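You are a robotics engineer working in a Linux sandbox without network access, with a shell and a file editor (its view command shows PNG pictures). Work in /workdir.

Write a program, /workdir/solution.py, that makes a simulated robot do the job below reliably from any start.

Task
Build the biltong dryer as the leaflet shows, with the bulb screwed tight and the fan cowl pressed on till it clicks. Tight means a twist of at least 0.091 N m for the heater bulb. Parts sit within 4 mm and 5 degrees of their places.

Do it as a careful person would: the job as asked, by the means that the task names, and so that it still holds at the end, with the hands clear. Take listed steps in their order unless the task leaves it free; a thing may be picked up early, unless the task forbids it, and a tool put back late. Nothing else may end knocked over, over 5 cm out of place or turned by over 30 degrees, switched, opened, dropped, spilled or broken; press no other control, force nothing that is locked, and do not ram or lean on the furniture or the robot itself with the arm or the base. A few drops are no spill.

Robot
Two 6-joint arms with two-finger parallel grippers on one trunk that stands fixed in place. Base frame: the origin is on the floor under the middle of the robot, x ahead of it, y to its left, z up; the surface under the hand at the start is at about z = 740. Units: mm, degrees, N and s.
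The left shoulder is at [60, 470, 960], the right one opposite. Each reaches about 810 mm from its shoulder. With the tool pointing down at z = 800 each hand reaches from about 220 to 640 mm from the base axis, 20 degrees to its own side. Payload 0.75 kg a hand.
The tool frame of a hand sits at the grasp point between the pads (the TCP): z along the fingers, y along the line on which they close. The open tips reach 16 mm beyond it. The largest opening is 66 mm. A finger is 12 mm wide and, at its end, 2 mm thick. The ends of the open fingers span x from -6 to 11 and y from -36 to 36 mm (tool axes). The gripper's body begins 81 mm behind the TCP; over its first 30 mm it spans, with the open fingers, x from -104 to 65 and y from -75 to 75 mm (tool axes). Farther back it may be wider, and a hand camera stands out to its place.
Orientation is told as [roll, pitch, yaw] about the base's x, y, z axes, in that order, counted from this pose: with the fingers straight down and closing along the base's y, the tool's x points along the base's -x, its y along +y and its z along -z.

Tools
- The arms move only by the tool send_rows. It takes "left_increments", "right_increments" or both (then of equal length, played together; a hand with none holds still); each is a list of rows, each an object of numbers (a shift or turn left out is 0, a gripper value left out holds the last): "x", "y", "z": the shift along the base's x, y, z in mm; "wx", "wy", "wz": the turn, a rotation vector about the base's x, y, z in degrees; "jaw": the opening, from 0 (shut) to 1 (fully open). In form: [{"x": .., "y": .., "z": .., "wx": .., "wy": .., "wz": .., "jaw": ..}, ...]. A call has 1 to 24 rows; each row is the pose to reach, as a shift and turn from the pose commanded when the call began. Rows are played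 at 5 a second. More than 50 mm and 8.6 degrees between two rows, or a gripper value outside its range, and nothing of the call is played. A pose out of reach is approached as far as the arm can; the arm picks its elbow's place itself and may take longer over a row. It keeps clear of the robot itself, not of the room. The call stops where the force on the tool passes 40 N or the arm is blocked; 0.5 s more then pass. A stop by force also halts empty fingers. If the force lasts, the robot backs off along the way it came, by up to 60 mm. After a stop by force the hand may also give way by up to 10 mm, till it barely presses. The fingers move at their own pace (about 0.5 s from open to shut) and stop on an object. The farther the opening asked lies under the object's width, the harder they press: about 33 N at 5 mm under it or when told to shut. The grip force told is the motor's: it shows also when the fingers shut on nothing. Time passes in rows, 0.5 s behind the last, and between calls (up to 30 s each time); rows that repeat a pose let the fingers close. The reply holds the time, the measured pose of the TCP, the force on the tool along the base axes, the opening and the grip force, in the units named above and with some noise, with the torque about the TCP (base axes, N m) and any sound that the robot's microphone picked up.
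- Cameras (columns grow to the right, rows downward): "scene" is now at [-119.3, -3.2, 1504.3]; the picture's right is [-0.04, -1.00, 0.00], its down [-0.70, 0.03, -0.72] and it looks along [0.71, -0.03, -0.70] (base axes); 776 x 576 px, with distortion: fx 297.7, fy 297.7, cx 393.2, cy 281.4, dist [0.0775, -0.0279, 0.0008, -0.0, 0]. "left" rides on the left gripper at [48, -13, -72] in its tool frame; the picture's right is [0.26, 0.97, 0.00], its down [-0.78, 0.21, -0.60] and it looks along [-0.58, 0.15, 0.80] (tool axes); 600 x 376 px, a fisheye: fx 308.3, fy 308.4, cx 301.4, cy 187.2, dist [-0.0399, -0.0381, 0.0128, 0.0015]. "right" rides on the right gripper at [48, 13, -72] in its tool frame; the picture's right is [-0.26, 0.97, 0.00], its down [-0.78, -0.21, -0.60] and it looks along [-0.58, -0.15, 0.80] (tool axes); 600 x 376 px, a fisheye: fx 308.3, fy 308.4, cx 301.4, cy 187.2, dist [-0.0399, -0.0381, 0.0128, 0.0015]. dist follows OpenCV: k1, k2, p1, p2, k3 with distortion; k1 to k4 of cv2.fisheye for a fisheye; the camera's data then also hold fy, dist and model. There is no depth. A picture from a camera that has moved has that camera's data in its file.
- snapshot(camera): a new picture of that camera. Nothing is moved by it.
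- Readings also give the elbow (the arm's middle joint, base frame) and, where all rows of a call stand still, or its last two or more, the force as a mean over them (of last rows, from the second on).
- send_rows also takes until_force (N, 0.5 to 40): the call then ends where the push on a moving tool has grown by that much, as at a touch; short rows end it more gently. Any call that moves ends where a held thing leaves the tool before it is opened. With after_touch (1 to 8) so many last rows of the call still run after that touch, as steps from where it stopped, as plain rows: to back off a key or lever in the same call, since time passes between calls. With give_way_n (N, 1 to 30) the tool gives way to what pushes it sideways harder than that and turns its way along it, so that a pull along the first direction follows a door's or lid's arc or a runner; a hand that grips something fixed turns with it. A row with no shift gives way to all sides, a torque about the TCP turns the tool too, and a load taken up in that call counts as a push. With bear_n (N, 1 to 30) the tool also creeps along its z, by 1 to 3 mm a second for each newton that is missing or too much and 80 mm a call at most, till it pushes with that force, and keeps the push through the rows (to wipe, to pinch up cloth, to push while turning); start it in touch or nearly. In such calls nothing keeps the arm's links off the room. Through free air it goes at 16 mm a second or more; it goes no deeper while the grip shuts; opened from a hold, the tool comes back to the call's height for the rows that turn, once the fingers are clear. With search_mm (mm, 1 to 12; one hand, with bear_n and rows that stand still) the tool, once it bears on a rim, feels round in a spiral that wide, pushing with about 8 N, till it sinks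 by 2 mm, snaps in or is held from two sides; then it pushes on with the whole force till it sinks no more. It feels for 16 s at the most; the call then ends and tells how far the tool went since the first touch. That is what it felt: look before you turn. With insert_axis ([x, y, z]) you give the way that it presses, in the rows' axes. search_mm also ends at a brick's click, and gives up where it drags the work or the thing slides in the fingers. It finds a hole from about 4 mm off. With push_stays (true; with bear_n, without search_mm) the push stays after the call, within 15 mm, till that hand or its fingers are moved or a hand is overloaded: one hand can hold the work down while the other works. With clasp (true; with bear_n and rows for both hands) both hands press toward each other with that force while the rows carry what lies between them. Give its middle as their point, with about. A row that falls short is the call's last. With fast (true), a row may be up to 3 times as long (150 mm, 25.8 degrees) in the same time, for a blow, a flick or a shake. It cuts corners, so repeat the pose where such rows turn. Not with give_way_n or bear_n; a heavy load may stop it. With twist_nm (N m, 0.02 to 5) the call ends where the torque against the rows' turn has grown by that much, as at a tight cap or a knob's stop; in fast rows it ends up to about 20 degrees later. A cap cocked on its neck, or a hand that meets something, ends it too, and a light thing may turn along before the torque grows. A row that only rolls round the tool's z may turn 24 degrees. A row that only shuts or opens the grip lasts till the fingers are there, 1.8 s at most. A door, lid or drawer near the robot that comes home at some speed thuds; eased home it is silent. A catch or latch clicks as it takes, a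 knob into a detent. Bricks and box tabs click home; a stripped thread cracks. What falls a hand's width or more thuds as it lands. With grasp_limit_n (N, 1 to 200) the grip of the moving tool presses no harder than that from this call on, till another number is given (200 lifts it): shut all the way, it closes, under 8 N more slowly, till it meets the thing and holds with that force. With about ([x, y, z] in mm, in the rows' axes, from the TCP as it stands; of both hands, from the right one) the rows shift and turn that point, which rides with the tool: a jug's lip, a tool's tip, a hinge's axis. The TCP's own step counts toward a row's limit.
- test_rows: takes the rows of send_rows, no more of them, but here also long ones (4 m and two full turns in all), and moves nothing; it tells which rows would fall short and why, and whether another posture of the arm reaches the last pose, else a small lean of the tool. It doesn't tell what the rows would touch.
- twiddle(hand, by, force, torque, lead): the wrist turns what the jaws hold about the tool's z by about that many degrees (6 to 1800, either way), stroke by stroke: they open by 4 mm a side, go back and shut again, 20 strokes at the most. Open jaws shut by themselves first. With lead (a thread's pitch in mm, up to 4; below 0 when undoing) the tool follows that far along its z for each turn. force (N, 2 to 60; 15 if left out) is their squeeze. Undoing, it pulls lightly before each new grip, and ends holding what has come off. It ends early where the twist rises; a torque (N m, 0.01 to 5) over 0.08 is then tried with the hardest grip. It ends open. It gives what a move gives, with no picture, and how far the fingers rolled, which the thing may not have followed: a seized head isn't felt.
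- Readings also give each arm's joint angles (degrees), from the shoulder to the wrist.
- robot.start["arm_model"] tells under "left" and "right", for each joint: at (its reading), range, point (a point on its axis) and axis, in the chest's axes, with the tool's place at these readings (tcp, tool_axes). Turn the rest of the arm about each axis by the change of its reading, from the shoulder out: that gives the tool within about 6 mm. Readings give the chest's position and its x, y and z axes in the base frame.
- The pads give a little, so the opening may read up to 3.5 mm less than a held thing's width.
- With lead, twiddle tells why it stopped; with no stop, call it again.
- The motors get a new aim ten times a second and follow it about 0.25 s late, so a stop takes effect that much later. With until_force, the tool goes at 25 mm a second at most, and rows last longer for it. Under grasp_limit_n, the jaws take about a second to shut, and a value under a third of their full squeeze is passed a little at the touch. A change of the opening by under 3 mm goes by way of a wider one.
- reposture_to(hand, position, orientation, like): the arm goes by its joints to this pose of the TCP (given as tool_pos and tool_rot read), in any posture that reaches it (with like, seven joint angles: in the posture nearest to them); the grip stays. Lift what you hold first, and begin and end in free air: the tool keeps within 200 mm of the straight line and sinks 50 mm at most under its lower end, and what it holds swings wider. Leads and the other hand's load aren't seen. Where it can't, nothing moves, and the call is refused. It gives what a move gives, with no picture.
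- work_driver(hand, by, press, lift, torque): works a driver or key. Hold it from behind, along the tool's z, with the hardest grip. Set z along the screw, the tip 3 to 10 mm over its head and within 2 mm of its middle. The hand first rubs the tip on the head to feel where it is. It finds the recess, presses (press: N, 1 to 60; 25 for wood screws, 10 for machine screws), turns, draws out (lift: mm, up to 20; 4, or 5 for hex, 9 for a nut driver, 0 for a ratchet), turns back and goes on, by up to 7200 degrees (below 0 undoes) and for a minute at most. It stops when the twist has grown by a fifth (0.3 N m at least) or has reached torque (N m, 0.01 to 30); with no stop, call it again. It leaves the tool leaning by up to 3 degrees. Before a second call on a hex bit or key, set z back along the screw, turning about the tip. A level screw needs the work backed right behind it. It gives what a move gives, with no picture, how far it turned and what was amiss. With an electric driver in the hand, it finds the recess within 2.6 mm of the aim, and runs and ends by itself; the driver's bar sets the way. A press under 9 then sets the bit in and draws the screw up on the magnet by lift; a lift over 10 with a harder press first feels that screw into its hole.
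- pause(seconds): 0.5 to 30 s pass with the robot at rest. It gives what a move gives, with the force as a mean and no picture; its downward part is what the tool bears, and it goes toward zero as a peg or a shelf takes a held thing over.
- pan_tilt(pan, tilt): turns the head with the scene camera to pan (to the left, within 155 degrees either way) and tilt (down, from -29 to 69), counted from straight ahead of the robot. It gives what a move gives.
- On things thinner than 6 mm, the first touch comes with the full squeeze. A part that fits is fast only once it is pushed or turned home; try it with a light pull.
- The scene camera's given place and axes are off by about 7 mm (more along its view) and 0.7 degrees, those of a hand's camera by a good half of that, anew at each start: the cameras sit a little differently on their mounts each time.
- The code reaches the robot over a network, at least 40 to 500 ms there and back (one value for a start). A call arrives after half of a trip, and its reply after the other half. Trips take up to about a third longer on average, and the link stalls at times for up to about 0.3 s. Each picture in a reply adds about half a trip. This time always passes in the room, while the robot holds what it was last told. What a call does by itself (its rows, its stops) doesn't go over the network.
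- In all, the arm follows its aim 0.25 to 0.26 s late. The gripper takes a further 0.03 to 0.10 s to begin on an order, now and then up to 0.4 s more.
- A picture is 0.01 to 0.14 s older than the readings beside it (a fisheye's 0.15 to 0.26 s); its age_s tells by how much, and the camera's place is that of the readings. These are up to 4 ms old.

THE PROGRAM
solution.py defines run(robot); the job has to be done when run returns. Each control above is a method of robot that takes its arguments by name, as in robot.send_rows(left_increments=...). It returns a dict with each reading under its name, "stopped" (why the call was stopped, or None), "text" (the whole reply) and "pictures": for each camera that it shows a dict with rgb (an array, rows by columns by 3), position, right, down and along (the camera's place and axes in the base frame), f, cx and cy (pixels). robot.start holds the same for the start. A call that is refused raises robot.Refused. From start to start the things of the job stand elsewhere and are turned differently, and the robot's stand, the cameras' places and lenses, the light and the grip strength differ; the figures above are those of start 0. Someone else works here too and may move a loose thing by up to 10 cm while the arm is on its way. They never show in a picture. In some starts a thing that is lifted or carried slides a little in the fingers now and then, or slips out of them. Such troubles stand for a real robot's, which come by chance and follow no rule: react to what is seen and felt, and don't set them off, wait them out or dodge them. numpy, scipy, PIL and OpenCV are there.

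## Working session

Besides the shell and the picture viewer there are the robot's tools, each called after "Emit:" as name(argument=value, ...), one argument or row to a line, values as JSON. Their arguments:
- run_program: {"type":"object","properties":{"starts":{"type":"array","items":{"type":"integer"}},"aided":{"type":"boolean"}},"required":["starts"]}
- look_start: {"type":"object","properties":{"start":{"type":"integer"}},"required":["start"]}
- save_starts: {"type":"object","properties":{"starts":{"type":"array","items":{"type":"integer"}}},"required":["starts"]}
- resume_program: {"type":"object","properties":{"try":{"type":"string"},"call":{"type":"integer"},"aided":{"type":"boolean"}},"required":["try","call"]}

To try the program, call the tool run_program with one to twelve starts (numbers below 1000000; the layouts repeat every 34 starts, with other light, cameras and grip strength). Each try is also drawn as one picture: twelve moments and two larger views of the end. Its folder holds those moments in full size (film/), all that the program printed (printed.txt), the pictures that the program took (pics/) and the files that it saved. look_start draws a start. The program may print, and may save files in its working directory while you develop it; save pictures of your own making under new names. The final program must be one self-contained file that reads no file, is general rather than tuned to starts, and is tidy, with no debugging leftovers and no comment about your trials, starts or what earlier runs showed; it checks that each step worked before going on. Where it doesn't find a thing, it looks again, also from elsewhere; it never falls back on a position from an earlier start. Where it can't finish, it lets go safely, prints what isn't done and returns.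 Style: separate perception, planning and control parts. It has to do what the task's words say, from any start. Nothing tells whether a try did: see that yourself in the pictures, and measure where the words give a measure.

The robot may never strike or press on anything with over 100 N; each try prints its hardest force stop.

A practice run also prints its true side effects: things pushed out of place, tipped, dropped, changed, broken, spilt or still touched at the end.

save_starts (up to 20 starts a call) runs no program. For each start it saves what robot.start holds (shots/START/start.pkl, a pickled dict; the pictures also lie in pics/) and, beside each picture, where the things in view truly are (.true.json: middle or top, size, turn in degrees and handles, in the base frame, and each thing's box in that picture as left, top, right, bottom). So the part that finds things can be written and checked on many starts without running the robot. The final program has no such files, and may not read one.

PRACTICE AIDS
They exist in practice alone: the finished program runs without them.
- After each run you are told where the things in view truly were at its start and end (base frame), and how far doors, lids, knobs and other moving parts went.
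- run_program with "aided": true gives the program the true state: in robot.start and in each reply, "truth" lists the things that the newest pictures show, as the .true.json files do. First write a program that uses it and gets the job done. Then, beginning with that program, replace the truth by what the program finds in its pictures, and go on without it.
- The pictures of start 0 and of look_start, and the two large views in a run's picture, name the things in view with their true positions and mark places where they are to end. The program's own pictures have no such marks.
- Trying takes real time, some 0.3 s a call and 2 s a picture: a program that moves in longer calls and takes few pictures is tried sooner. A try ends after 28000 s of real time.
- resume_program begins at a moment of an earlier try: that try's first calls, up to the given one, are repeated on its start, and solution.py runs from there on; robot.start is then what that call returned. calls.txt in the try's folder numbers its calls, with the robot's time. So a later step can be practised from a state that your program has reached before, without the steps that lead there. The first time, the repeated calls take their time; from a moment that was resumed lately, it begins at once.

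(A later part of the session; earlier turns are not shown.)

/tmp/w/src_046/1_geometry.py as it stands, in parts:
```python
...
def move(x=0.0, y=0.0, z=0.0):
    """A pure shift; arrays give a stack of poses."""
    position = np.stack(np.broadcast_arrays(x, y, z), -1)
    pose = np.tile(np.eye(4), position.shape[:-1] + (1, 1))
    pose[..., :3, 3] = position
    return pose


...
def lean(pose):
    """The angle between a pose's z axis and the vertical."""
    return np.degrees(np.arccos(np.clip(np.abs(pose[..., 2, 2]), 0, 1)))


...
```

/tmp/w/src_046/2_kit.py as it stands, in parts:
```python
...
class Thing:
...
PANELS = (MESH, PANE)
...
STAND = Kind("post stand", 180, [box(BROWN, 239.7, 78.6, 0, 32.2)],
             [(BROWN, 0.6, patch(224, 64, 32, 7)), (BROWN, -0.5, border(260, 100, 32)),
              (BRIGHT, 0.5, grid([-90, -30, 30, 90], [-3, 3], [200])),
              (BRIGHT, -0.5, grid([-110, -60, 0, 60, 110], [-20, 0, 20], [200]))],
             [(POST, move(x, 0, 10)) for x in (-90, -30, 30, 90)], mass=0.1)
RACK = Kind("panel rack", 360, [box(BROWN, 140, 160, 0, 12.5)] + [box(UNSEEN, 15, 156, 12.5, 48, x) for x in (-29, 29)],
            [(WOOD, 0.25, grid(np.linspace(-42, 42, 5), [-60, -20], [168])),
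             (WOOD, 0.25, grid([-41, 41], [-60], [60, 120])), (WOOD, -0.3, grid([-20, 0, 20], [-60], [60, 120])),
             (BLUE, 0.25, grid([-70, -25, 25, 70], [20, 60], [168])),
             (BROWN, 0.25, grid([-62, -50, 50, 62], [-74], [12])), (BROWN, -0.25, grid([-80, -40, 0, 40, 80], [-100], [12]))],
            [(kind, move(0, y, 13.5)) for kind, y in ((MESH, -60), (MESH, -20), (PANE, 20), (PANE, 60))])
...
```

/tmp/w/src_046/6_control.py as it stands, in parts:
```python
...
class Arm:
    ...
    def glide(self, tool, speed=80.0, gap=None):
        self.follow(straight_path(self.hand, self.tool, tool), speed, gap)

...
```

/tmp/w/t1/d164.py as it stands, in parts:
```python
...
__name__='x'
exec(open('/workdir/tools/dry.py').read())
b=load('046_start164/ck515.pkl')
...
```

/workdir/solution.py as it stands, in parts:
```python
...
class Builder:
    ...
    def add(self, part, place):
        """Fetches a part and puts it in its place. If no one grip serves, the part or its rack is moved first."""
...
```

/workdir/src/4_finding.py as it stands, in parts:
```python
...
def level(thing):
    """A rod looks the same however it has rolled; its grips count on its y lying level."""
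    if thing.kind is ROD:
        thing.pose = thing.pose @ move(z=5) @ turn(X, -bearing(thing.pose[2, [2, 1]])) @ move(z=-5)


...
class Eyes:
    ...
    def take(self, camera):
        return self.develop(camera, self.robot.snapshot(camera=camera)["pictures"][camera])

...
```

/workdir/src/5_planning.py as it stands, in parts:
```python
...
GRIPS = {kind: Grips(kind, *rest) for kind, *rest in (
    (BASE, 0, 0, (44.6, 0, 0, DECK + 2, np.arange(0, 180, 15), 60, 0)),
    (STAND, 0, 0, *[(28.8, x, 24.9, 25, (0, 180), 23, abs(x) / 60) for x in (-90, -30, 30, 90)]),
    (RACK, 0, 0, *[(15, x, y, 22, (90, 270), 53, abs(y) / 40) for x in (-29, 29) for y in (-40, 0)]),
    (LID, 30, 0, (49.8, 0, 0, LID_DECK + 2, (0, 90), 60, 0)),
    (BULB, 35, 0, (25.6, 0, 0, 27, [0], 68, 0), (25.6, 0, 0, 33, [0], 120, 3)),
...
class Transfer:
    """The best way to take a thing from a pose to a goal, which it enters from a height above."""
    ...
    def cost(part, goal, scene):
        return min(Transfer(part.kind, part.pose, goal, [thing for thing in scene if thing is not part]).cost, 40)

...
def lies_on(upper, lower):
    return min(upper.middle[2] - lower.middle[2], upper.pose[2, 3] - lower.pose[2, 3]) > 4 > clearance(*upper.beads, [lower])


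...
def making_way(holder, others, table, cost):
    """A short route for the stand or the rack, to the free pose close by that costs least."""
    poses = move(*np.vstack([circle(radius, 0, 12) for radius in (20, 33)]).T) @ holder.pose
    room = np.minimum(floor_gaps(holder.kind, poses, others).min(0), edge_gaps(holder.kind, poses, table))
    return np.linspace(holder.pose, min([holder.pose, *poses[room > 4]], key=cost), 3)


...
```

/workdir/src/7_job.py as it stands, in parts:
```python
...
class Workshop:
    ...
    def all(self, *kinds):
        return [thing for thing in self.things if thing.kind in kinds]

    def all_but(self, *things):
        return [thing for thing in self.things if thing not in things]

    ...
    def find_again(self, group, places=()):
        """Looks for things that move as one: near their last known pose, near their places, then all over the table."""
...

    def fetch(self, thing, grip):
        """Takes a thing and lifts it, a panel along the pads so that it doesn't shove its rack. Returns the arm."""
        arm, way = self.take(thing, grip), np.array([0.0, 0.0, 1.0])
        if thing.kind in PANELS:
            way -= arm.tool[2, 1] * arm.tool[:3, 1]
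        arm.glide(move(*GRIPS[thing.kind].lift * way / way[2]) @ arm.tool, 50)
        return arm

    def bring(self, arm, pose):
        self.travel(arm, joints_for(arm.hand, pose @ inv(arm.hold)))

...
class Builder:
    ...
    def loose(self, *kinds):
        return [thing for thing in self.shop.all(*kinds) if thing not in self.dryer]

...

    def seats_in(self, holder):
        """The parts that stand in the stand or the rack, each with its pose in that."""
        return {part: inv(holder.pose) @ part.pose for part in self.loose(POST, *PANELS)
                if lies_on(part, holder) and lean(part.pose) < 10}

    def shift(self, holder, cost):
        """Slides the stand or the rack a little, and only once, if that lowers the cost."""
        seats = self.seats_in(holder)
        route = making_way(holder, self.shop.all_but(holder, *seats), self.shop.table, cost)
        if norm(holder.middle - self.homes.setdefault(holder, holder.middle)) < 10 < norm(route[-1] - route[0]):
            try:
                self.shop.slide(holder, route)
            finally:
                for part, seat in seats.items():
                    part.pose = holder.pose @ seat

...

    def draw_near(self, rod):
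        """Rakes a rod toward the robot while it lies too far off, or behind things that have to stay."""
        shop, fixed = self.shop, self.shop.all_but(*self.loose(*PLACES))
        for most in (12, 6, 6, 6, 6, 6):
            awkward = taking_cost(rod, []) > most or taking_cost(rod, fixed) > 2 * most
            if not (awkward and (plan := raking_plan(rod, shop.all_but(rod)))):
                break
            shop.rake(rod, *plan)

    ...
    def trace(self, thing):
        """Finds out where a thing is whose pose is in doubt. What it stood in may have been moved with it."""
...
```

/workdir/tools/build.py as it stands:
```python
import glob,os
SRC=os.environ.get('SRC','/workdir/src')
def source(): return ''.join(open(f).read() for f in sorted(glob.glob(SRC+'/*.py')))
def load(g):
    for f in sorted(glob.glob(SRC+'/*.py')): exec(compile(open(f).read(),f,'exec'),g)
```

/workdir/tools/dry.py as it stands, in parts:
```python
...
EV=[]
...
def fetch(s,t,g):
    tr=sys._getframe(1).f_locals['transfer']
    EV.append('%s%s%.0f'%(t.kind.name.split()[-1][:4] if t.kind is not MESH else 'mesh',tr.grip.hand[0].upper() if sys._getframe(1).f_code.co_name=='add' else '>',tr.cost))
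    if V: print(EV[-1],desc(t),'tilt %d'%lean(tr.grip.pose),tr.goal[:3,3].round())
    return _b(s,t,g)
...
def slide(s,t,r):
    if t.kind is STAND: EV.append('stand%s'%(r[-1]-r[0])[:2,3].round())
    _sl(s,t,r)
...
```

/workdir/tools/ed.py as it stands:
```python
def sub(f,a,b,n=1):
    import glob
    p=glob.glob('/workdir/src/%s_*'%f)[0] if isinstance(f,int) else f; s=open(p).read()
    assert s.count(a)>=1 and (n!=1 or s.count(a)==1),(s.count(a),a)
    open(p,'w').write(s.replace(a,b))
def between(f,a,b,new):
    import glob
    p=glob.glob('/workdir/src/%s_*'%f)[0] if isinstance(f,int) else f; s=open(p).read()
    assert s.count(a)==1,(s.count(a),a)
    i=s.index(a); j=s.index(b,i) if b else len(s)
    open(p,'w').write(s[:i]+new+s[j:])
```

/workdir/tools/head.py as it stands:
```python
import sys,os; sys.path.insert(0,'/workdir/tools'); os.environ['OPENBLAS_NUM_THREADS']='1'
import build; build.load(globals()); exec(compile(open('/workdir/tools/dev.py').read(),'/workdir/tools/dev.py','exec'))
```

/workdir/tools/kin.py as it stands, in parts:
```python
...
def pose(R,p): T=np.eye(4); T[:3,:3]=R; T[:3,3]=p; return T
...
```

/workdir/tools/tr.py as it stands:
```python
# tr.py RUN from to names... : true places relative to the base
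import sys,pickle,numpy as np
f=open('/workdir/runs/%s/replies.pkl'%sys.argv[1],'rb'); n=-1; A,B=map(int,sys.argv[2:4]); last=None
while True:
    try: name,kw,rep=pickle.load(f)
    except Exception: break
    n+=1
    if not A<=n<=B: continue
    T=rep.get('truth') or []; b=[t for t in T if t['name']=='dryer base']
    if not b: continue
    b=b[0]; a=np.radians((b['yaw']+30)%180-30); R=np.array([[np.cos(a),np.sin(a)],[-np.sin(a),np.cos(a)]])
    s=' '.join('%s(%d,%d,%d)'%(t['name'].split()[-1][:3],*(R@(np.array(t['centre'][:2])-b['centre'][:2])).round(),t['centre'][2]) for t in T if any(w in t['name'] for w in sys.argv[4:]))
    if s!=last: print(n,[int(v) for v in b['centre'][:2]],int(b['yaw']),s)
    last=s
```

```bash
cd /workdir; ls /tmp/w /tmp/w/t1 | head -120 | tr '\n' ' '; echo; cat tools/dry.py | head -150; grep -n "def new_group" -A8 src/*.py; grep -n "def refine" -A28 src/4_finding.py; grep -n "class Thing" -A22 src/2_kit.py
```

```text
/tmp/w: D.pkl R.npy S.npy a.png a.txt b.png b.py b.txt c.py ck36.pkl ck8.pkl d d1.txt d12.py d2.txt dry1.txt dry2.txt dump34.txt dump35.txt dump36.txt dump37.txt dump38.txt dump42.txt dump43.txt dump44.txt dump51.txt dumpb36.txt dumpb51.txt e.py e1.py e2.py e3.py e4.py f.py f1.txt f2.txt fric.pkl g.py g2.py g3.py log.txt mem.txt notes.py o0 o1 p257.png p261.png p269.png p290.png p293.png p303.png p306.png p309.png p312.png p315.png p320.png p326.png p329.png p336.png p342.png p345.png p351.png p357.png p362.png p367.png p372.png p375.png p380.png plan.py pt.py replies.pkl s23.pkl s28.pkl skew.py skew2.py skew3.py sol_037.py sol_041.py sol_full.py src_036 src_037 src_040 src_041 src_042 src_045 src_046 survey.pkl t.py t1 t1.py t2.py t3.py t4.py t5.py t6.py t7.py t8.py t9.py u.py under.py x_start1  /tmp/w/t1: D.npy a.py a.txt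 b.txt d11.py d11b.py d164.py d28.py e.py ev.py ev.txt log.txt o0 o1 rp.py s11.pkl 
# kinematic dry run from survey checkpoints: python tools/dry.py [-v] [-sSEED] starts...
import os,sys,glob,time; os.environ['STDOUT']='1'
exec(open('/workdir/tools/head.py').read())
V='-v' in sys.argv; SEED=([int(a[2:]) for a in sys.argv if a.startswith('-s')]+[0])[0]; rng=np.random.default_rng(SEED)
Arm.push=0.0; Arm.in_command=True
class R:
    n=0
    class Refused(Exception): pass
    def __getattr__(s,n): return lambda **k: dict(stopped=None,text='click')
def put(a,j,noise=0):
    a.reading=j-a.calibration.offsets+rng.normal(0,noise,6)
    if a.load: a.load.pose=a.tool@a.hold
def follow(a,path,speed=170,gap=None,push=0.0):
    assert np.isfinite(path[-1]).all(); put(a,path[-1],.15); a.push=push
    if gap is not None: a.gap=gap
Arm.follow=follow
Arm.settle=lambda a,goal,offset=np.eye(4),tolerance=None: put(a,joints_for(a.hand,goal@inv(offset)),.05)
def sg(a,g): a.gap=min(g,WIDEST_GAP)
Arm.set_gap=sg; Arm.take_command=lambda a:None
def grip(a,t,w): a.gap=w-1; a.origin=t.pose; a.load,a.hold,a.held_gap=t,inv(a.tool)@t.pose,a.gap
Arm.grip=grip; Arm.play=lambda a,*x,**k: dict(stopped='twist_nm' in k,text='click')
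Arm.press=lambda a,*x: setattr(a,'heard_click',True)
Eyes.take=lambda s,c: None
find_in_hand=lambda *a: None; refine=lambda *a,**k: True; fit=lambda *a,**k: []; relate=lambda *a,**k:(np.eye(4),1,1)
Builder.bulb_height=lambda s,a,b: 31
class Outline:
    def __init__(s,*a): s.points=[]
_rk=Workshop.rake
def rake(s,rod,h,t):
    EV.append('rake%s%d'%(h[0],180-lean(t[0]))); _rk(s,rod,h,t); rod.pose=move(*(t[2]-t[1])[:2,3]*.5)@rod.pose
Workshop.rake=rake
_wp=watching_postures
def watching_postures(space,mount,part,goal,dryer,facing):
    r=_wp(space,mount,part,goal,dryer,facing); T=tool_pose(space.hand,np.array(r)); s=unit(goal[:3,3]-(T@mount)[:,:3,3])
    if V: print('   look',part.kind.name,'angle %d'%np.degrees(np.arccos(s[0]@s[1]-1e-9)),'dist',norm(part.pose[:3,3]-(T@mount)[:,:3,3],axis=1).round(),'dip',np.degrees(np.arcsin(-s[:,2])).round(),'base corners',[int((visibility(t@mount,apply(dryer[0].pose,BASE.bulk[0].corners),space.obstacles+hand_pieces(t,66)[:2])>0).sum()) for t in T])
    return r
Builder.span=lambda *a: np.zeros(2)
Workshop.find_again=lambda *a: None; Workshop.look_for=lambda *a: None
Arm.heard_click=False; Builder.homes={}; Builder.stalls=0; rod_astray=lambda *a:0; Builder.base_is_set=True; Builder.bulb_is_tight=False
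EV=[]
for e in ENTRIES.values(): e.play=12
_b=Workshop.fetch
def fetch(s,t,g):
    tr=sys._getframe(1).f_locals['transfer']
    EV.append('%s%s%.0f'%(t.kind.name.split()[-1][:4] if t.kind is not MESH else 'mesh',tr.grip.hand[0].upper() if sys._getframe(1).f_code.co_name=='add' else '>',tr.cost))
    if V: print(EV[-1],desc(t),'tilt %d'%lean(tr.grip.pose),tr.goal[:3,3].round())
    return _b(s,t,g)
Workshop.fetch=fetch
_sl=Workshop.slide
def slide(s,t,r):
    if t.kind is STAND: EV.append('stand%s'%(r[-1]-r[0])[:2,3].round())
    _sl(s,t,r)
Workshop.slide=slide
def _t(self,m,thing=None): EV.append('!(%s)'%m); Exception.__init__(self,m); self.thing=thing
Trouble.__init__=_t
def survey_ck(n):
    fs=[f for f in glob.glob('/workdir/runs/*_start*/ck*.pkl') if int(f.split('start')[1].split('/')[0])%34==n and int(f.split('ck')[-1][:-4])<58]
    return sorted(fs,key=lambda f:(f.split('_start')[0],-int(f.split('ck')[-1][:-4])))[-1]
def load(n):
    o=restore(survey_ck(n) if isinstance(n,int) else n,R()); b=o if isinstance(o,Builder) else Builder(o)
    for a,t in itertools.permutations(b.shop.arms.values()): a.twin=t
    for t in b.shop.things: level(t)
    return b
if __name__=='__main__':
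  for n in [a for a in sys.argv[1:] if a[0]!='-']:
    CHANCE=np.random.default_rng(SEED); EV.clear(); t=time.time(); b=load(int(n) if n.isdigit() else n)
    try:
        if n.isdigit(): b.set_base(); EV.append('@%d,%d,%d'%(*b.base.pose[:2,3],bearing(b.base.pose[:3,0])))
        b.build()
    except Exception as e:
        EV.append('FAILED')
        if V or not isinstance(e,Trouble): traceback.print_exc()
    print(n,'%.0fs'%(time.time()-t),' '.join(EV),flush=True)
src/4_finding.py:94:def new_group(kind):
src/4_finding.py-95-    """A thing that is yet to be found, with the parts that come standing in it."""
src/4_finding.py-96-    return [Thing(kind, np.eye(4))] + [Thing(held, place) for held, place in kind.holds]
src/4_finding.py-97-
src/4_finding.py-98-
src/4_finding.py-99-def put_at(group, pose):
src/4_finding.py-100-    """Moves things as one, so that the first of them has the pose."""
src/4_finding.py-101-    change = pose @ inv(group[0].pose)
src/4_finding.py-102-    for thing in group:
197:def refine(group, pictures, scene, spread):
198-    """Lays things that move as one on close pictures. Where these don't show them, they stay and this is False."""
199-    before = group[0].pose
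200-    freedom = Freedom(group, move(*group[0].middle), spread)
201-    shown = agreement(fit(pictures, group[:1], [freedom], scene, (14, 8, 5, 3, 2))) > 0.35
202-    if not shown:
203-        put_at(group, before)
204-    level(group[0])
205-    return shown
206-
207-
208-def landmarks_for(kind, dryer):
209-    """The parts of the dryer by which a kind's place is best told."""
210-    kinds = (LID,) if kind in (FAN, COWL) else (BASE, POST, MESH) if kind in (MESH, PANE, ROD, LID) else (BASE,)
211-    return [part for part in dryer if part.kind in kinds]
212-
213-
214-def find_in_hand(part, pinch, picture, scene):
215-    """Lays a held part on its hand's picture, also where it has slid down between the fingers."""
216-    held, findings = part.pose, []
217-    for drop in range(0, int(min(30, part.kind.height / 2 + 5)), 4):
218-        part.pose = move(z=-drop) @ held
219-        shown = agreement(fit([picture], [part], [Freedom([part], pinch, IN_HAND)], scene, (12, 6, 3, 2)))
220-        findings.append((shown - 0.06 - 0.002 * drop, part.pose) if drop else (max(shown, 0.3), held))
221-        if shown > 0.85:
222-            break
223-    part.pose = max(findings, key=lambda finding: finding[0])[1]
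224-
225-
35:class Thing:
36-    def __init__(self, kind, pose):
37-        self.kind, self.pose = kind, pose
38-
39-    @property
40-    def middle(self):
41-        return apply(self.pose, self.kind.bounds.middle)[0]
42-
43-    @property
44-    def beads(self):
45-        return apply(self.pose, self.kind.beads[:, :3]), self.kind.beads[:, 3]
46-
47-
48-def clearance(centres, radii, obstacles, enough=ROOMY):
49-    """For each set of balls, the least distance to the obstacles."""
50-    room = np.full(centres.shape[:-1], float(enough))
51-    radii = np.broadcast_to(radii, room.shape)
52-    low, high = (np.moveaxis(centres, -1, 0).copy() + way * radii for way in (-1, 1))
53-    for thing in obstacles:
54-        corners = apply(thing.pose, thing.kind.bounds.corners)
55-        least, most = corners.min(0) - enough, corners.max(0) + enough
56-        near = (low[Z] < most[Z]) & (low[X] < most[X]) & (low[Y] < most[Y]) & (high[X] > least[X]) & (high[Y] > least[Y])
57-        if near.any():
```

```bash
cd /workdir; cat tools/trace.py | head -150; cat tools/mk.py
```

```text
# development tracing: wraps the program's functions with logging, overlays and checkpoints
import functools,glob
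def shot(pics,outs,things,tag):
    ims=[draw(p,outs,things,2) for p in pics if p.fisheye][-3:]
    if ims: cv2.imwrite('o_%s_%s.jpg'%(''.join(c for c in pics[0].name if c.isdigit()).zfill(4),tag),np.hstack(ims))
_fit=fit; LAST={}
def fit(pictures,things,freedoms,scene,reaches):
    o=_fit(pictures,things,freedoms,scene,reaches); who=sys._getframe(1).f_code.co_name
    if who not in('spot','register','adjust','find_mount'):
        log('  %s'%who,' '.join('%s:%s'%(t.kind.name[:5],'/'.join('%.2f(%d)'%(agreement([x]),len(x.points)) for x in o if x.thing is t)) for t in things),*[str(f.used.round(1)+0).replace('0.','.').replace(' . ',' 0 ') if 0 else '('+' '.join('%.2g'%round(v,1) if abs(v)>=.05 else '0' for v in f.used)+')' for f in freedoms[:2]]); shot(pictures,o,[],who)
    return o
def wrapm(cls,name,before=None,after=None):
    f=getattr(cls,name)
    def g(self,*a,**k):
        if before: before(self,*a,**k)
        r=f(self,*a,**k)
        if after: after(self,r,*a,**k)
        return r
    setattr(cls,name,g)
def _t(self,m,thing=None): log('TROUBLE',m); Exception.__init__(self,m); self.thing=thing
Trouble.__init__=_t
def ck(b,tag): save(b,'ck%d.pkl'%b.shop.robot.n); log('CHECKPOINT',b.shop.robot.n,tag)
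wrapm(Arm,'settle',None,lambda s,r,goal,offset=np.eye(4),tolerance=None:log('  settled',difference(goal,s.tool@offset).round(1)))
wrapm(Workshop,'take',lambda s,t,g:log('TAKE',desc(t),g.hand,'tilt %d roll %d'%(lean(g.pose),np.degrees(np.arcsin((t.pose@g.pose)[2,1])))))
wrapm(Builder,'set_aside',lambda s,t,*a,**k:log('ASIDE',desc(t)))
wrapm(Workshop,'find_again',None,lambda s,r,g,*a:log('REFOUND',desc(g[0])))
wrapm(Builder,'span',None,lambda s,r,*a:log('  SPAN',r.round(1)))
def _ad(s,p):
    g=min((s.base.pose@q for q in PLACES[p.kind]),key=lambda g:norm(g[:3,3]-p.pose[:3,3])); m=move(*p.kind.bounds.middle)
    log('CHECK',p.kind.name,to_twist(inv(g@m)@nearest_alike(p.kind,p.pose,g)@m).round(1))
wrapm(Builder,'adopt',_ad)
wrapm(Builder,'let_go',None,lambda s,r,*a:log('  LETGO [ %.1f ]'%r))
wrapm(Workshop,'rake',lambda s,t,*a:log('RAKE',desc(t)))
def _sg(s,r,arm,place,*a): LAST['goal']=r[0]; LAST['part']=arm.load; log('  SIGHT',to_twist(inv(r[0])@arm.load.pose).round(1))
wrapm(Builder,'sight',None,_sg)
wrapm(Arm,'carry',None,lambda s,r,poses,*v:len(poses)>1 and LAST.get('part') is s.load and log('  CARRIED',to_twist(inv(LAST['goal'])@s.load.pose).round(1),'dq',(s.joints-joints_for(s.hand,poses[-1]@inv(s.hold))).round(1)))
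wrapm(Builder,'insert',None,lambda s,r,arm,place:log('INSERTED',to_twist(inv(s.base.pose@place)@arm.load.pose).round(1)))
wrapm(Builder,'add',None,lambda s,r,p,pl:ck(s,p.kind.name))
wrapm(Builder,'set_base',None,lambda s,r:ck(s,'base'))
wrapm(Builder,'tighten',None,lambda s,r,b:ck(s,'tight'))
def only(*kinds):
    f=Builder.add_all
    Builder.add_all=lambda s,k:k in kinds and f(s,k)
    if BULB not in kinds: Builder.tighten=lambda *a:None
    if COWL not in kinds: Builder.snap_on=lambda *a:None
def start_no(): return int(os.getcwd().split('start')[-1])
def resume(robot,path):
    o=restore(path,Spy(robot,int(path.split('ck')[-1][:-4]))); b=o if isinstance(o,Builder) else Builder(o)
    for a,t in itertools.permutations(b.shop.arms.values()): a.twin=t
    return b
def guarded(f):
    def run(robot):
        try: f(robot)
        except Exception as e: log(traceback.format_exc()); print('EXC',repr(e))
    return run
Arm.push=0.0; Arm.in_command=True; Arm.heard_click=False; Builder.homes={}; Builder.stalls=0; Builder.base_is_set=True; Builder.bulb_is_tight=False
wrapm(Builder,'bulb_height',None,lambda s,r,*a:log('BULBZ %.1f'%r,desc(s.base)))
import sys; sys.path.insert(0,'/workdir/tools')
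import build
s=build.source()
if sys.argv[1]=='traced':
    s+='\n\n'+open('/workdir/tools/dev.py').read().replace('from mont import montage\n','')+open('/workdir/tools/trace.py').read()
    s+='''
MINUTES=%s
_run=run
wrapm(Workshop,'survey',None,lambda s,r:checkpoint(s,'survey'))
@guarded
def run(robot):
    _run(Spy(robot)); log('DONE')
'''%(sys.argv[2] if len(sys.argv)>2 else 100)
open('/workdir/solution.py','w').write(s)
```

```bash
cd /workdir; for d in runs/04[56]_start*; do echo -n "$(basename $d) "; grep -E "TAKE (notched|mesh)" $d/log.txt | sed -E 's/.*TAKE (n|m)[^\[]*.*(left|right) tilt (-?[0-9]+) roll (-?[0-9]+).*/\1:\3,\4/' | tr '\n' ' '; echo; done; cat /tmp/w/t1/tr.py 2>/dev/null || ls /tmp/w/t1
```

```text
045_start114 m:22,0 m:45,0 n:30,-6 n:37,0 
045_start58 m:0,0 m:29,0 n:7,0 n:37,0 
045_start59 m:0,0 m:37,0 n:0,0 n:22,0 
045_start60 m:22,0 m:45,7 n:26,-14 n:36,-21 
045_start64 m:7,0 m:29,0 n:14,0 n:0,-2 n:29,0 
045_start65 m:0,0 m:29,0 n:14,0 n:37,0 
045_start66 m:7,0 m:29,0 n:7,0 n:37,0 
045_start67 m:7,0 m:45,0 n:14,0 n:37,0 
045_start76 m:7,0 m:37,0 n:14,0 n:37,0 
045_start79 m:22,0 m:29,0 n:23,7 n:25,21 
045_start85 m:0,0 m:29,0 n:0,0 n:22,0 
045_start97 m:0,0 m:22,0 n:0,0 n:29,0 
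046_start136 m:29,0 m:52,0 m:52,0 
046_start137 m:0,0 m:7,0 n:22,0 n:23,7 
046_start139 m:14,0 m:45,6 n:30,-6 n:39,-13 
046_start140 m:7,0 m:37,0 n:14,0 n:37,0 
046_start141 m:0,0 m:29,0 n:7,0 n:22,0 
046_start142 m:0,0 m:37,0 n:7,0 n:29,0 
046_start143 m:0,0 m:45,0 n:30,6 n:10,6 
046_start145 m:0,0 m:52,0 m:52,0 n:23,-7 n:10,7 
046_start146 m:22,0 m:45,0 n:23,7 n:30,7 
046_start147 
046_start163 m:0,0 m:29,0 n:7,0 n:16,6 
046_start164 m:30,-7 m:10,-7 n:39,14 n:22,21 
exec(open('/workdir/tools/head.py').read())
R=replies(sys.argv[1]); a,b=int(sys.argv[2]),int(sys.argv[3]); last={}
for i,(n,k,r) in enumerate(R[a:b],a):
    s=[[v for kk,v in t.items() if not any(w in kk for w in ('name','box','size','handle'))] for t in r.get('truth',[]) if any(w in t['name'] for w in sys.argv[4:])]
    if s and s!=last: print(i,n,s); last=s
```

```bash
cd /workdir; cat > /tmp/w/t1/e.py <<'EOF'
exec(open('/workdir/tools/ed.py').read())
between(7,'    def fetch(self, thing, grip):','    def bring(self','''    def fetch(self, thing, grip):
        """Takes a thing and lifts it. Returns the arm."""
        arm = self.take(thing, grip)
        arm.glide(move(z=GRIPS[thing.kind].lift) @ arm.tool, 50)
        return arm

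''')
sub(2,'''class Thing:
    def __init__(self, kind, pose):
        self.kind, self.pose = kind, pose
''','''class Thing:
    """A kind at a pose. A part that comes standing in the stand or the rack has its seat there."""

    def __init__(self, kind, pose, seat=None):
        self.kind, self.pose, self.seat = kind, pose, seat
''')
sub(4,'[Thing(held, place) for held, place in kind.holds]','[Thing(held, seat, seat) for held, seat in kind.holds]')
between(7,'    def seats_in(self, holder):','    def draw_near(','''    def standing_in(self, holder):
        kinds = [kind for kind, _ in holder.kind.holds]
        return [part for part in self.loose(*kinds) if lies_on(part, holder) and lean(part.pose) < 10]

    def shift(self, holder, cost):
        """Slides the stand or the rack a little, and only once, if that lowers the cost."""
        parts = self.standing_in(holder)
        route = making_way(holder, self.shop.all_but(holder, *parts), self.shop.table, cost)
        if norm(holder.middle - self.homes.setdefault(holder, holder.middle)) < 10 < norm(route[-1] - route[0]):
            try:
                self.shop.slide(holder, route)
            finally:
                reseat(parts, holder)

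    def shift_rack(self, panel, goal):
        """Looks where the rack has got to, as lifting a panel out may nudge it, and slides it to where a panel is easier to take."""
        for rack in self.shop.all(RACK):
            if panel in self.standing_in(rack):
                self.trace(rack)
                others = self.shop.all_but(rack, *self.loose(*PANELS))
                self.shift(rack, lambda pose: Transfer(panel.kind, pose @ panel.seat, goal, others).cost)

''')
sub(7,'''            seats = self.seats_in(holder)
            if thing is holder or thing in seats:
                shop.find_again([holder, *(part for part in seats if part is not thing)])
            if thing in seats:
                thing.pose = holder.pose @ seats[thing]
''','''            parts = self.standing_in(holder)
            if thing in [holder, *parts]:
                reseat(parts, holder)
                shop.find_again([holder, *(part for part in parts if part is not thing)])
                reseat(parts, holder)
''')
sub(4,'def put_at(group, pose):','''def reseat(parts, holder):
    for part in parts:
        part.pose = holder.pose @ part.seat


def put_at(group, pose):''')
sub('/workdir/tools/dry.py','''    for t in b.shop.things: level(t)
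''','''    for t in b.shop.things: level(t)
    for h in b.shop.all(STAND,RACK):
        for t in b.standing_in(h):
            if not hasattr(t,'seat'): t.seat=inv(h.pose)@t.pose
''')
sub('/workdir/tools/dry.py',"if t.kind is STAND: EV.append('stand%s'","if t.kind in (STAND,RACK): EV.append('holder%s'")
EOF
python /tmp/w/t1/e.py; sed -n 104,196p src/4_finding.py; cat /tmp/w/t1/d164.py
```

```text
def put_at(group, pose):
    """Moves things as one, so that the first of them has the pose."""
    change = pose @ inv(group[0].pose)
    for thing in group:
        thing.pose = change @ thing.pose


def nearest_alike(kind, pose, reference):
    """Of the poses in which a thing looks the same, the one that is turned least from the reference."""
    return min(pose @ turn(Z, np.arange(0, 360, kind.period or 3)), key=lambda other: norm(other - reference))


def could_lie_there(thing, scene):
    """Whether a thing at its pose rests on something, and isn't a known thing seen once more."""
    centres, radii = thing.beads
    twins = [other for other in scene if other.kind is thing.kind and np.all(np.abs(other.middle - thing.middle) < (7, 7, 20))]
    return min(clearance(centres, radii, scene), (centres[:, 2] - radii).min() - TABLE_Z) < 6 and not twins


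def spot(group, pictures, scene, area, spread, floors=(0,), guesses=()):
    """Looks for things that move as one and that the scene lacks. Where they aren't seen, they stay and this is False."""
    thing, best, found = group[0], 0.22, None
    before = thing.pose
    candidates = [(0.7, pose) for pose in guesses]
    for look, floor in itertools.product(thing.kind.looks, floors):
        candidates += likely_poses(thing.kind, look, pictures, scene, area, TABLE_Z + floor)
    for score, pose in sorted(candidates, key=lambda candidate: -candidate[0]):
        if score < best:
            break
        put_at(group, nearest_alike(thing.kind, pose, before))
        blur = 8 * max(picture.focal[0] / norm(thing.middle - picture.eye) for picture in pictures)
        alone = spread is ON_ANYTHING and clearance(*thing.beads, scene) > 6
        freedom = Freedom(group, move(*thing.middle), LEVEL if alone else spread)
        quality = agreement(fit(pictures, group, [freedom], scene + group, (2 + blur, 2 + blur / 2, 2)))
        if quality > (0.55 if thing.kind in STEADY else 0.45) and score * quality > best and could_lie_there(thing, scene):
            best, found = score * quality, thing.pose
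    put_at(group, before if found is None else found)
    level(thing)
    return found is not None


def find_table(picture):
    """The table top as a solid: the hull of the large green areas."""
    xs, ys = np.arange(100.0, 1100, 8), np.arange(-1000.0, 1000, 8)
    green = np.uint8(plan_view([picture], [], GREEN, xs, ys, TABLE_Z) > 0.6)
    _, labels = cv2.connectedComponents(cv2.dilate(cv2.erode(green, np.ones((4, 4))), np.ones((14, 14))))
    areas = np.bincount(labels.ravel(), labels.ravel() > 0)
    i, j = np.nonzero((areas[labels] > areas.max() / 10) & cv2.erode(green, np.ones((3, 3))))
    corners = cv2.approxPolyDP(cv2.convexHull(np.float32(np.c_[xs[i], ys[j]])), 6, True)[:, 0]
    return Solid(GREEN, [(x, y, z) for x, y in corners for z in (0, 2 * TABLE_Z)])


def find_mount(calibration, picture, gap):
    """Finds where a hand's camera sits, from how it shows the open fingers."""
    fingers = hand_pieces(np.eye(4), gap)[:2]
    picture.pose, picture.arms, picture.finger_places = calibration.given_mount, [], []
    freedom = Freedom([picture], picture.pose, (4, 4, 4, 0.35, 0.35, 0.35))
    quality = agreement(fit([picture], fingers, [freedom], fingers, (40, 25, 12, 8, 5, 3, 2, 2)))
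    calibration.mount = picture.pose
    return quality


def coarse_turn(picture, scene):
    """The turn of a camera that best lays the colours of known things on those in its picture."""
    pixels = grid(np.arange(4, picture.size[0], 9), np.arange(4, picture.size[1], 9))
    rays = picture.rays(pixels)
    _, colours, _ = first_hits(scene, picture.eye, rays)
    landing = picture.eye[:2] + rays[:, :2] * (TABLE_Z - picture.eye[2]) / np.minimum(rays[:, 2:], -1e-3)
    known = np.where(colours == GREEN, np.all((landing > WORK_AREA[0]) & (landing < WORK_AREA[1]), 1), colours <= WHITE)
    rays, colours = rays[known], colours[known]
    shown = np.stack([cv2.blur(likeness(colour, picture.rgb * picture.gain), (7, 7)) for colour in range(WHITE + 1)])
    shown[:, accounted_for(picture, [], BLACK, 0) > 0] = 0.5

    def score(vector):
        seen_at = picture.project(picture.eye + rays @ from_twist(np.r_[0, 0, 0, vector])[:3, :3])
        column, row = np.clip(seen_at, 0, picture.size - 1).astype(int).T
        return np.where(picture.contains(seen_at), shown[colours, row, column], 0.5) @ np.where(colours == GREEN, 0.4, 1)

    best = np.zeros(3)
    for step, count in ((3.0, 5), (1.0, 2)):
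        best = max(best + step * grid(*[np.arange(-count, count + 1)] * 3), key=score)
    return best


def register(picture, calibration, landmarks):
    """Adds a picture to an arm's calibration, which may still be far off."""
    if len(calibration.members) < 3:
        picture.pose = displaced(picture.pose, np.r_[0, 0, 0, coarse_turn(picture, landmarks + [PLATFORM])])
    fit([picture], landmarks, [Freedom([picture], picture.pose, (15, 15, 15, 3, 3, 3))], landmarks, (24, 16, 10, 6))
    calibration.learn(picture)


def adjust(pictures, calibrations, groups, slack, reaches):
import sys; sys.argv=['x','-v']
__name__='x'
exec(open('/workdir/tools/dry.py').read())
b=load('046_start164/ck515.pkl')
r,=b.shop.all(RACK); put_at([r,*b.loose(PANE)],move(21.4,-11)@r.pose)
_sg=sliding_grip
def sliding_grip(k,route,o):
    g=_sg(k,route,o); print('slide',g[0].hand,g[0].pose[:3,3],lean(g[0].pose),(route[-1]-route[0])[:2,3]); return g
b.add_all(PANE); print(EV)
```

```bash
cd /workdir; (STDOUT=1 python /tmp/w/t1/d164.py 2>&1 | tail -5; python tools/dry.py 0 2>&1 | tail -3) > /tmp/w/t1/o0 & python tools/dry.py 16 28 > /tmp/w/t1/o1 2>&1; wait; cat /tmp/w/t1/o0 /tmp/w/t1/o1
```

```text
slide left [-29.   -40.63  40.96] 22.71428571428572 [-28.58  16.5 ]
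paneL8 notched pane [654.8 255.3 836.1] yaw -114.0 lean 0.0 [] tilt 22 [363. 136. 771.]
   look notched pane angle 41 dist [324. 361.] dip [44. 32.] base corners [4, 3]
['holder[-29.  16.]', 'paneL8']
0 32s cowl>0 @404,51,176 bulbR1 dishR6 dishR7 shieR1 postR5 postR3 postR2 postR1 meshL3 meshL6 paneL13 paneL9 rodR5 rodR14 rodR16 lidL1 fanR5 cowlL2
16 34s @407,185,83 bulbR11 dishL5 dishL6 shieR11 postL3 postL5 postR2 postR3 meshL1 meshL1 paneL2 paneL4 rodL1 rod>4 rodL1 holder[-29.  16.] rod>11 rodL1 lidL0 fan>0 fanL3 cowlL2
28 32s cowl>1 @384,72,-7 bulbR1 dishR7 dishR9 shieR1 postR4 postR2 postR1 postR1 meshL4 meshL7 paneL7 paneL10 rodR4 rodR6 rodR9 lidL1 fanR6 cowlL2
```

```bash
cd /workdir; python tools/mk.py final; awk '{ if (length($0)>120) c++; if (length($0)>130) d++ } END {print c, d}' solution.py; awk 'length($0)>128 {print FILENAME": "FNR": "length($0)}' src/*.py; python -m pyflakes solution.py 2>&1 | head; python - <<'EOF'
import ast,re,collections
s=open('/workdir/solution.py').read(); t=ast.parse(s)
w=collections.Counter(re.findall(r'[A-Za-z_][A-Za-z_0-9]*',s))
names=set()
for n in ast.walk(t):
    if isinstance(n,(ast.FunctionDef,ast.ClassDef)): names.add(n.name)
    if isinstance(n,ast.Name) and isinstance(n.ctx,ast.Store): names.add(n.id)
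    if isinstance(n,ast.Attribute) and isinstance(n.ctx,ast.Store): names.add(n.attr)
    if isinstance(n,ast.alias): names.add(n.asname or n.name)
print([n for n in names if w[n]<2])
for f in ast.walk(t):
    if isinstance(f,ast.FunctionDef):
        used={n.id for n in ast.walk(f) if isinstance(n,ast.Name) and isinstance(n.ctx,ast.Load)}
        st={n.id for n in ast.walk(f) if isinstance(n,ast.Name) and isinstance(n.ctx,ast.Store)}|{a.arg for a in f.args.args}
        u=st-used-{'_','self'}
        if u: print(f.name,u)
EOF
head -30 solution.py; grep -n -i "trial\|earlier\|debug\|truth\|start [0-9]\|open(" solution.py
```

```text
40 8
src/4_finding.py: 16: 132
src/4_finding.py: 268: 136
src/5_planning.py: 174: 136
src/5_planning.py: 293: 129
src/5_planning.py: 335: 138
src/5_planning.py: 546: 130
src/6_control.py: 124: 129
src/7_job.py: 273: 138
src/7_job.py: 294: 133
src/7_job.py: 354: 132
src/7_job.py: 379: 131
python3.13: No module named pyflakes
['run']
screws {'_member'}
"""Builds the biltong dryer with two soft arms and three cameras.

The file has six parts: geometry, the kit, perception, planning, control and the job.
Lengths are in mm and angles in degrees; a pose is a 4 x 4 matrix in the robot's base frame.
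"""
import collections
import contextlib
import itertools

import cv2
import numpy as np
from numpy.linalg import inv, norm
from scipy.optimize import least_squares, linear_sum_assignment
from scipy.sparse import csr_matrix
from scipy.sparse.csgraph import dijkstra
from scipy.spatial import ConvexHull
from scipy.spatial.transform import Rotation

# ======================================================================================
# Geometry
# ======================================================================================

X, Y, Z = range(3)
HANDS = ("left", "right")
SIDE = {"left": 1, "right": -1}
SHOULDER = {hand: np.array([60.0, 470.0 * SIDE[hand], 960.0]) for hand in HANDS}
UPPER_ARM, FOREARM, HAND_LENGTH, ELBOW_KINK = 305.86, 300.0, 199.76, 11.23
JOINT_LOW = np.array([-175.0, -104.0, 2.0, -175.0, -105.0, -175.0])
JOINT_HIGH = np.array([175.0, 70.0, 178.0, 175.0, 126.0, 175.0])
FINGERS_DOWN = np.diag([-1.0, 1.0, -1.0, 1.0])
528:    def balance(self, earlier):
533:        if earlier is None:
539:            table = (rgb * earlier)[likeness(GREEN, rgb * earlier) > 0.6]
541:            self.gain = np.float32(earlier * np.clip(exposure, 0.7, 1.3))
1250:        """The next posture for a hand, unlike its earlier ones and with landmarks in view."""
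1268:        novelty = np.min([np.full(len(joints), 90.0)] + [norm((joints - earlier) * [0.5, 1, 1, 1, 1, 0.5], axis=1)
1269:                                                         for earlier in self.visited[hand]], 0)
1500:    earlier = list(itertools.takewhile(lambda other: other is not kind, PLACES))
1501:    return ([thing for thing in things if thing.kind not in earlier + [BASE]] + [Thing(BASE, base)]
1502:            + [Thing(other, base @ place) for other in earlier for place in PLACES[other]])
```

```bash
cd /workdir; awk 'length($0)>120 {print substr(FILENAME,5,1)":"FNR":"$0}' src/*.py
```

```text
2:58:        near = (low[Z] < most[Z]) & (low[X] < most[X]) & (low[Y] < most[Y]) & (high[X] > least[X]) & (high[Y] > least[Y])
2:62:            room[near] = np.minimum(room[near], np.min([solid.distance(local) for solid in thing.kind.bulk], 0) - radii[near])
2:136:            (WOOD, -1.0, grid(np.linspace(-56, 56, 9), [-12, 12], [8])), (WOOD, -0.2, grid([-76, -68, 68, 76], [0], [8]))])
2:167:             (BROWN, 0.25, grid([-62, -50, 50, 62], [-74], [12])), (BROWN, -0.25, grid([-80, -40, 0, 40, 80], [-100], [12]))],
2:178:                for weight, points in ((0.4, patch(390, 270, 0, 7)), (0.4, border(400, 280, 0)), (-0.7, border(450, 330, 0)))])
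3:200:        offset = steps[2:-2][peak] + np.clip(0.25 * (before - after) / np.minimum(before - 2 * at + after, -1e-9), -0.5, 0.5)
4:16:    POST: (1, 1, 3, 0.5, 0.5, 0.1), ROD: (3, 1, 2, 0.01, 0.5, 1), MESH: (1, 0.5, 3, 0.02, 1, 0.3), PANE: (1, 0.3, 3, 0.02, 1, 0.3)})
4:119:    twins = [other for other in scene if other.kind is thing.kind and np.all(np.abs(other.middle - thing.middle) < (7, 7, 20))]
4:124:    """Looks for things that move as one and that the scene lacks. Where they aren't seen, they stay and this is False."""
4:138:        if quality > (0.55 if thing.kind in STEADY else 0.45) and score * quality > best and could_lie_there(thing, scene):
4:180:        return np.where(picture.contains(seen_at), shown[colours, row, column], 0.5) @ np.where(colours == GREEN, 0.4, 1)
4:238:        hand, own = Freedom([pictures[0], part], corrected, (1.5, 1.5, 1.5, 0.2, 0.2, 0.2)), Freedom([part], corrected, spread)
4:268:    fit(pictures, [probe, *landmarks_for(ROD, dryer)], freedoms, [probe if thing is rod else thing for thing in scene], (8, 5, 3, 2, 2))
5:174:    points = np.vstack([own] + [apply(thing.pose, thing.kind.bulk[0].corners) for thing in dryer[:1] + landmarks_for(part.kind, dryer)])
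5:209:                                     space.obstacles + hand_pieces(tool, WIDEST_GAP)[:2]) for tool in tool_pose(hand, joints)])
5:228:Grip = collections.namedtuple("Grip", "hand width gap back_off pose held")  # the tool's pose as it takes, and as it holds
5:257:        return sum((norm(tools[:, :3, 3] - tool[:3, 3], axis=1) < 25) & (norm((tools - tool)[:, :3, :3], axis=(1, 2)) < 0.6)
5:293:    joints = joints_for(hand, np.stack([tools, tools @ move(z=-grips.back_offs[columns]), move(z=height or grips.lift) @ tools]))
5:304:            room = np.minimum(space.clearance(postures, 12, TABLE_Z - 12).min(0), space.palm_room(postures[0], kind, pose))
5:335:            costs = costs.flat[cheapest] + carrying_costs(hand, pose @ grips.poses[rows, columns], goal @ grips.poses[held_rows, columns])
5:368:        gap[:] = (apart - kind.bounds.half[:2] @ np.abs(own.transpose(0, 2, 1) @ axes) - np.abs(sides.T @ axes).sum(1)).max(1)
5:373:    return min(upper.middle[2] - lower.middle[2], upper.pose[2, 3] - lower.pose[2, 3]) > 4 > clearance(*upper.beads, [lower])
5:403:    """A transfer to a free pose on the table from which a thing best gets on to its goal later; None if there is none."""
5:525:        obstacles = [thing for thing in scene_before(kind, things, base) if thing.kind is not kind] if base.ndim == 2 else None
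5:546:    xs, ys = (at + offsets[np.abs(at + offsets - middle) < span] for at, middle, span in zip(base.middle, (500, 150), (300, 400)))
5:556:    tolls = np.where(room > min(5, room[start] - 1), 0.05 + 0.02 * np.maximum(0, 15 - room) + 0.1 * efforts @ touched, np.inf)
5:573:        choices.append((cost + efforts @ in_way + squeeze + 0.04 * len(route) + turning + 2 * (end != start), route, in_way))
6:19:    for kg, link, along, bearers in ((0.65, upper, 208, 2), (0.47, fore, 180, 3), (0.64, wrist, 117, 6), (mass, tool, 25, 6)):
6:88:        """At the start and after a move that fell short, both arms rest without a push, under commands that aren't told."""
6:96:            reply = self.robot.reposture_to(hand=self.hand, position=self.command[:3, 3].tolist(), orientation=angles.tolist())
6:124:        reply = self.play([*self._commands(postures, 4 * (postures[2] - postures[0])), self._resting_command(postures[-1])], gap)
6:154:        self.load, self.origin, self.hold, self.held_gap = thing, thing.pose, inv(self.tool) @ thing.pose, min(self.gap, width)
7:93:        """Takes a hand to its next view, high up while a tall thing is yet to be found. Returns whether it got there."""
7:273:            transfer = resting_place(part, goal, shop.table, others, scene_before(part.kind, others, base), list(keep_out), look.attitude)
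7:294:        """Looks where the rack has got to, as lifting a panel out may nudge it, and slides it to where a panel is easier to take."""
7:321:                                  for some in itertools.combinations(near, count)), key=lambda pair: pair[0], default=(0, ()))
7:354:        swept = [piece for joints in joints_for(arm.hand, poses @ inv(arm.hold)) for piece in arm_pieces(arm.hand, joints, arm.gap)]
7:379:        correction, part_shown, dryer_shown = relate(part, arm.tool @ PINCH, IN_HAND, self.dryer, landmarks, pictures, shop.things)
7:442:            arm.settle(goal @ stop @ entry.lead(sides), arm.hold @ entry.lead(sides), entry.tolerance if index else COARSE)
7:664:        return missing + ["tightening the bulb"] * (not self.bulb_is_tight) + ["the cowl's click"] * (not self.cowl_has_clicked)
```

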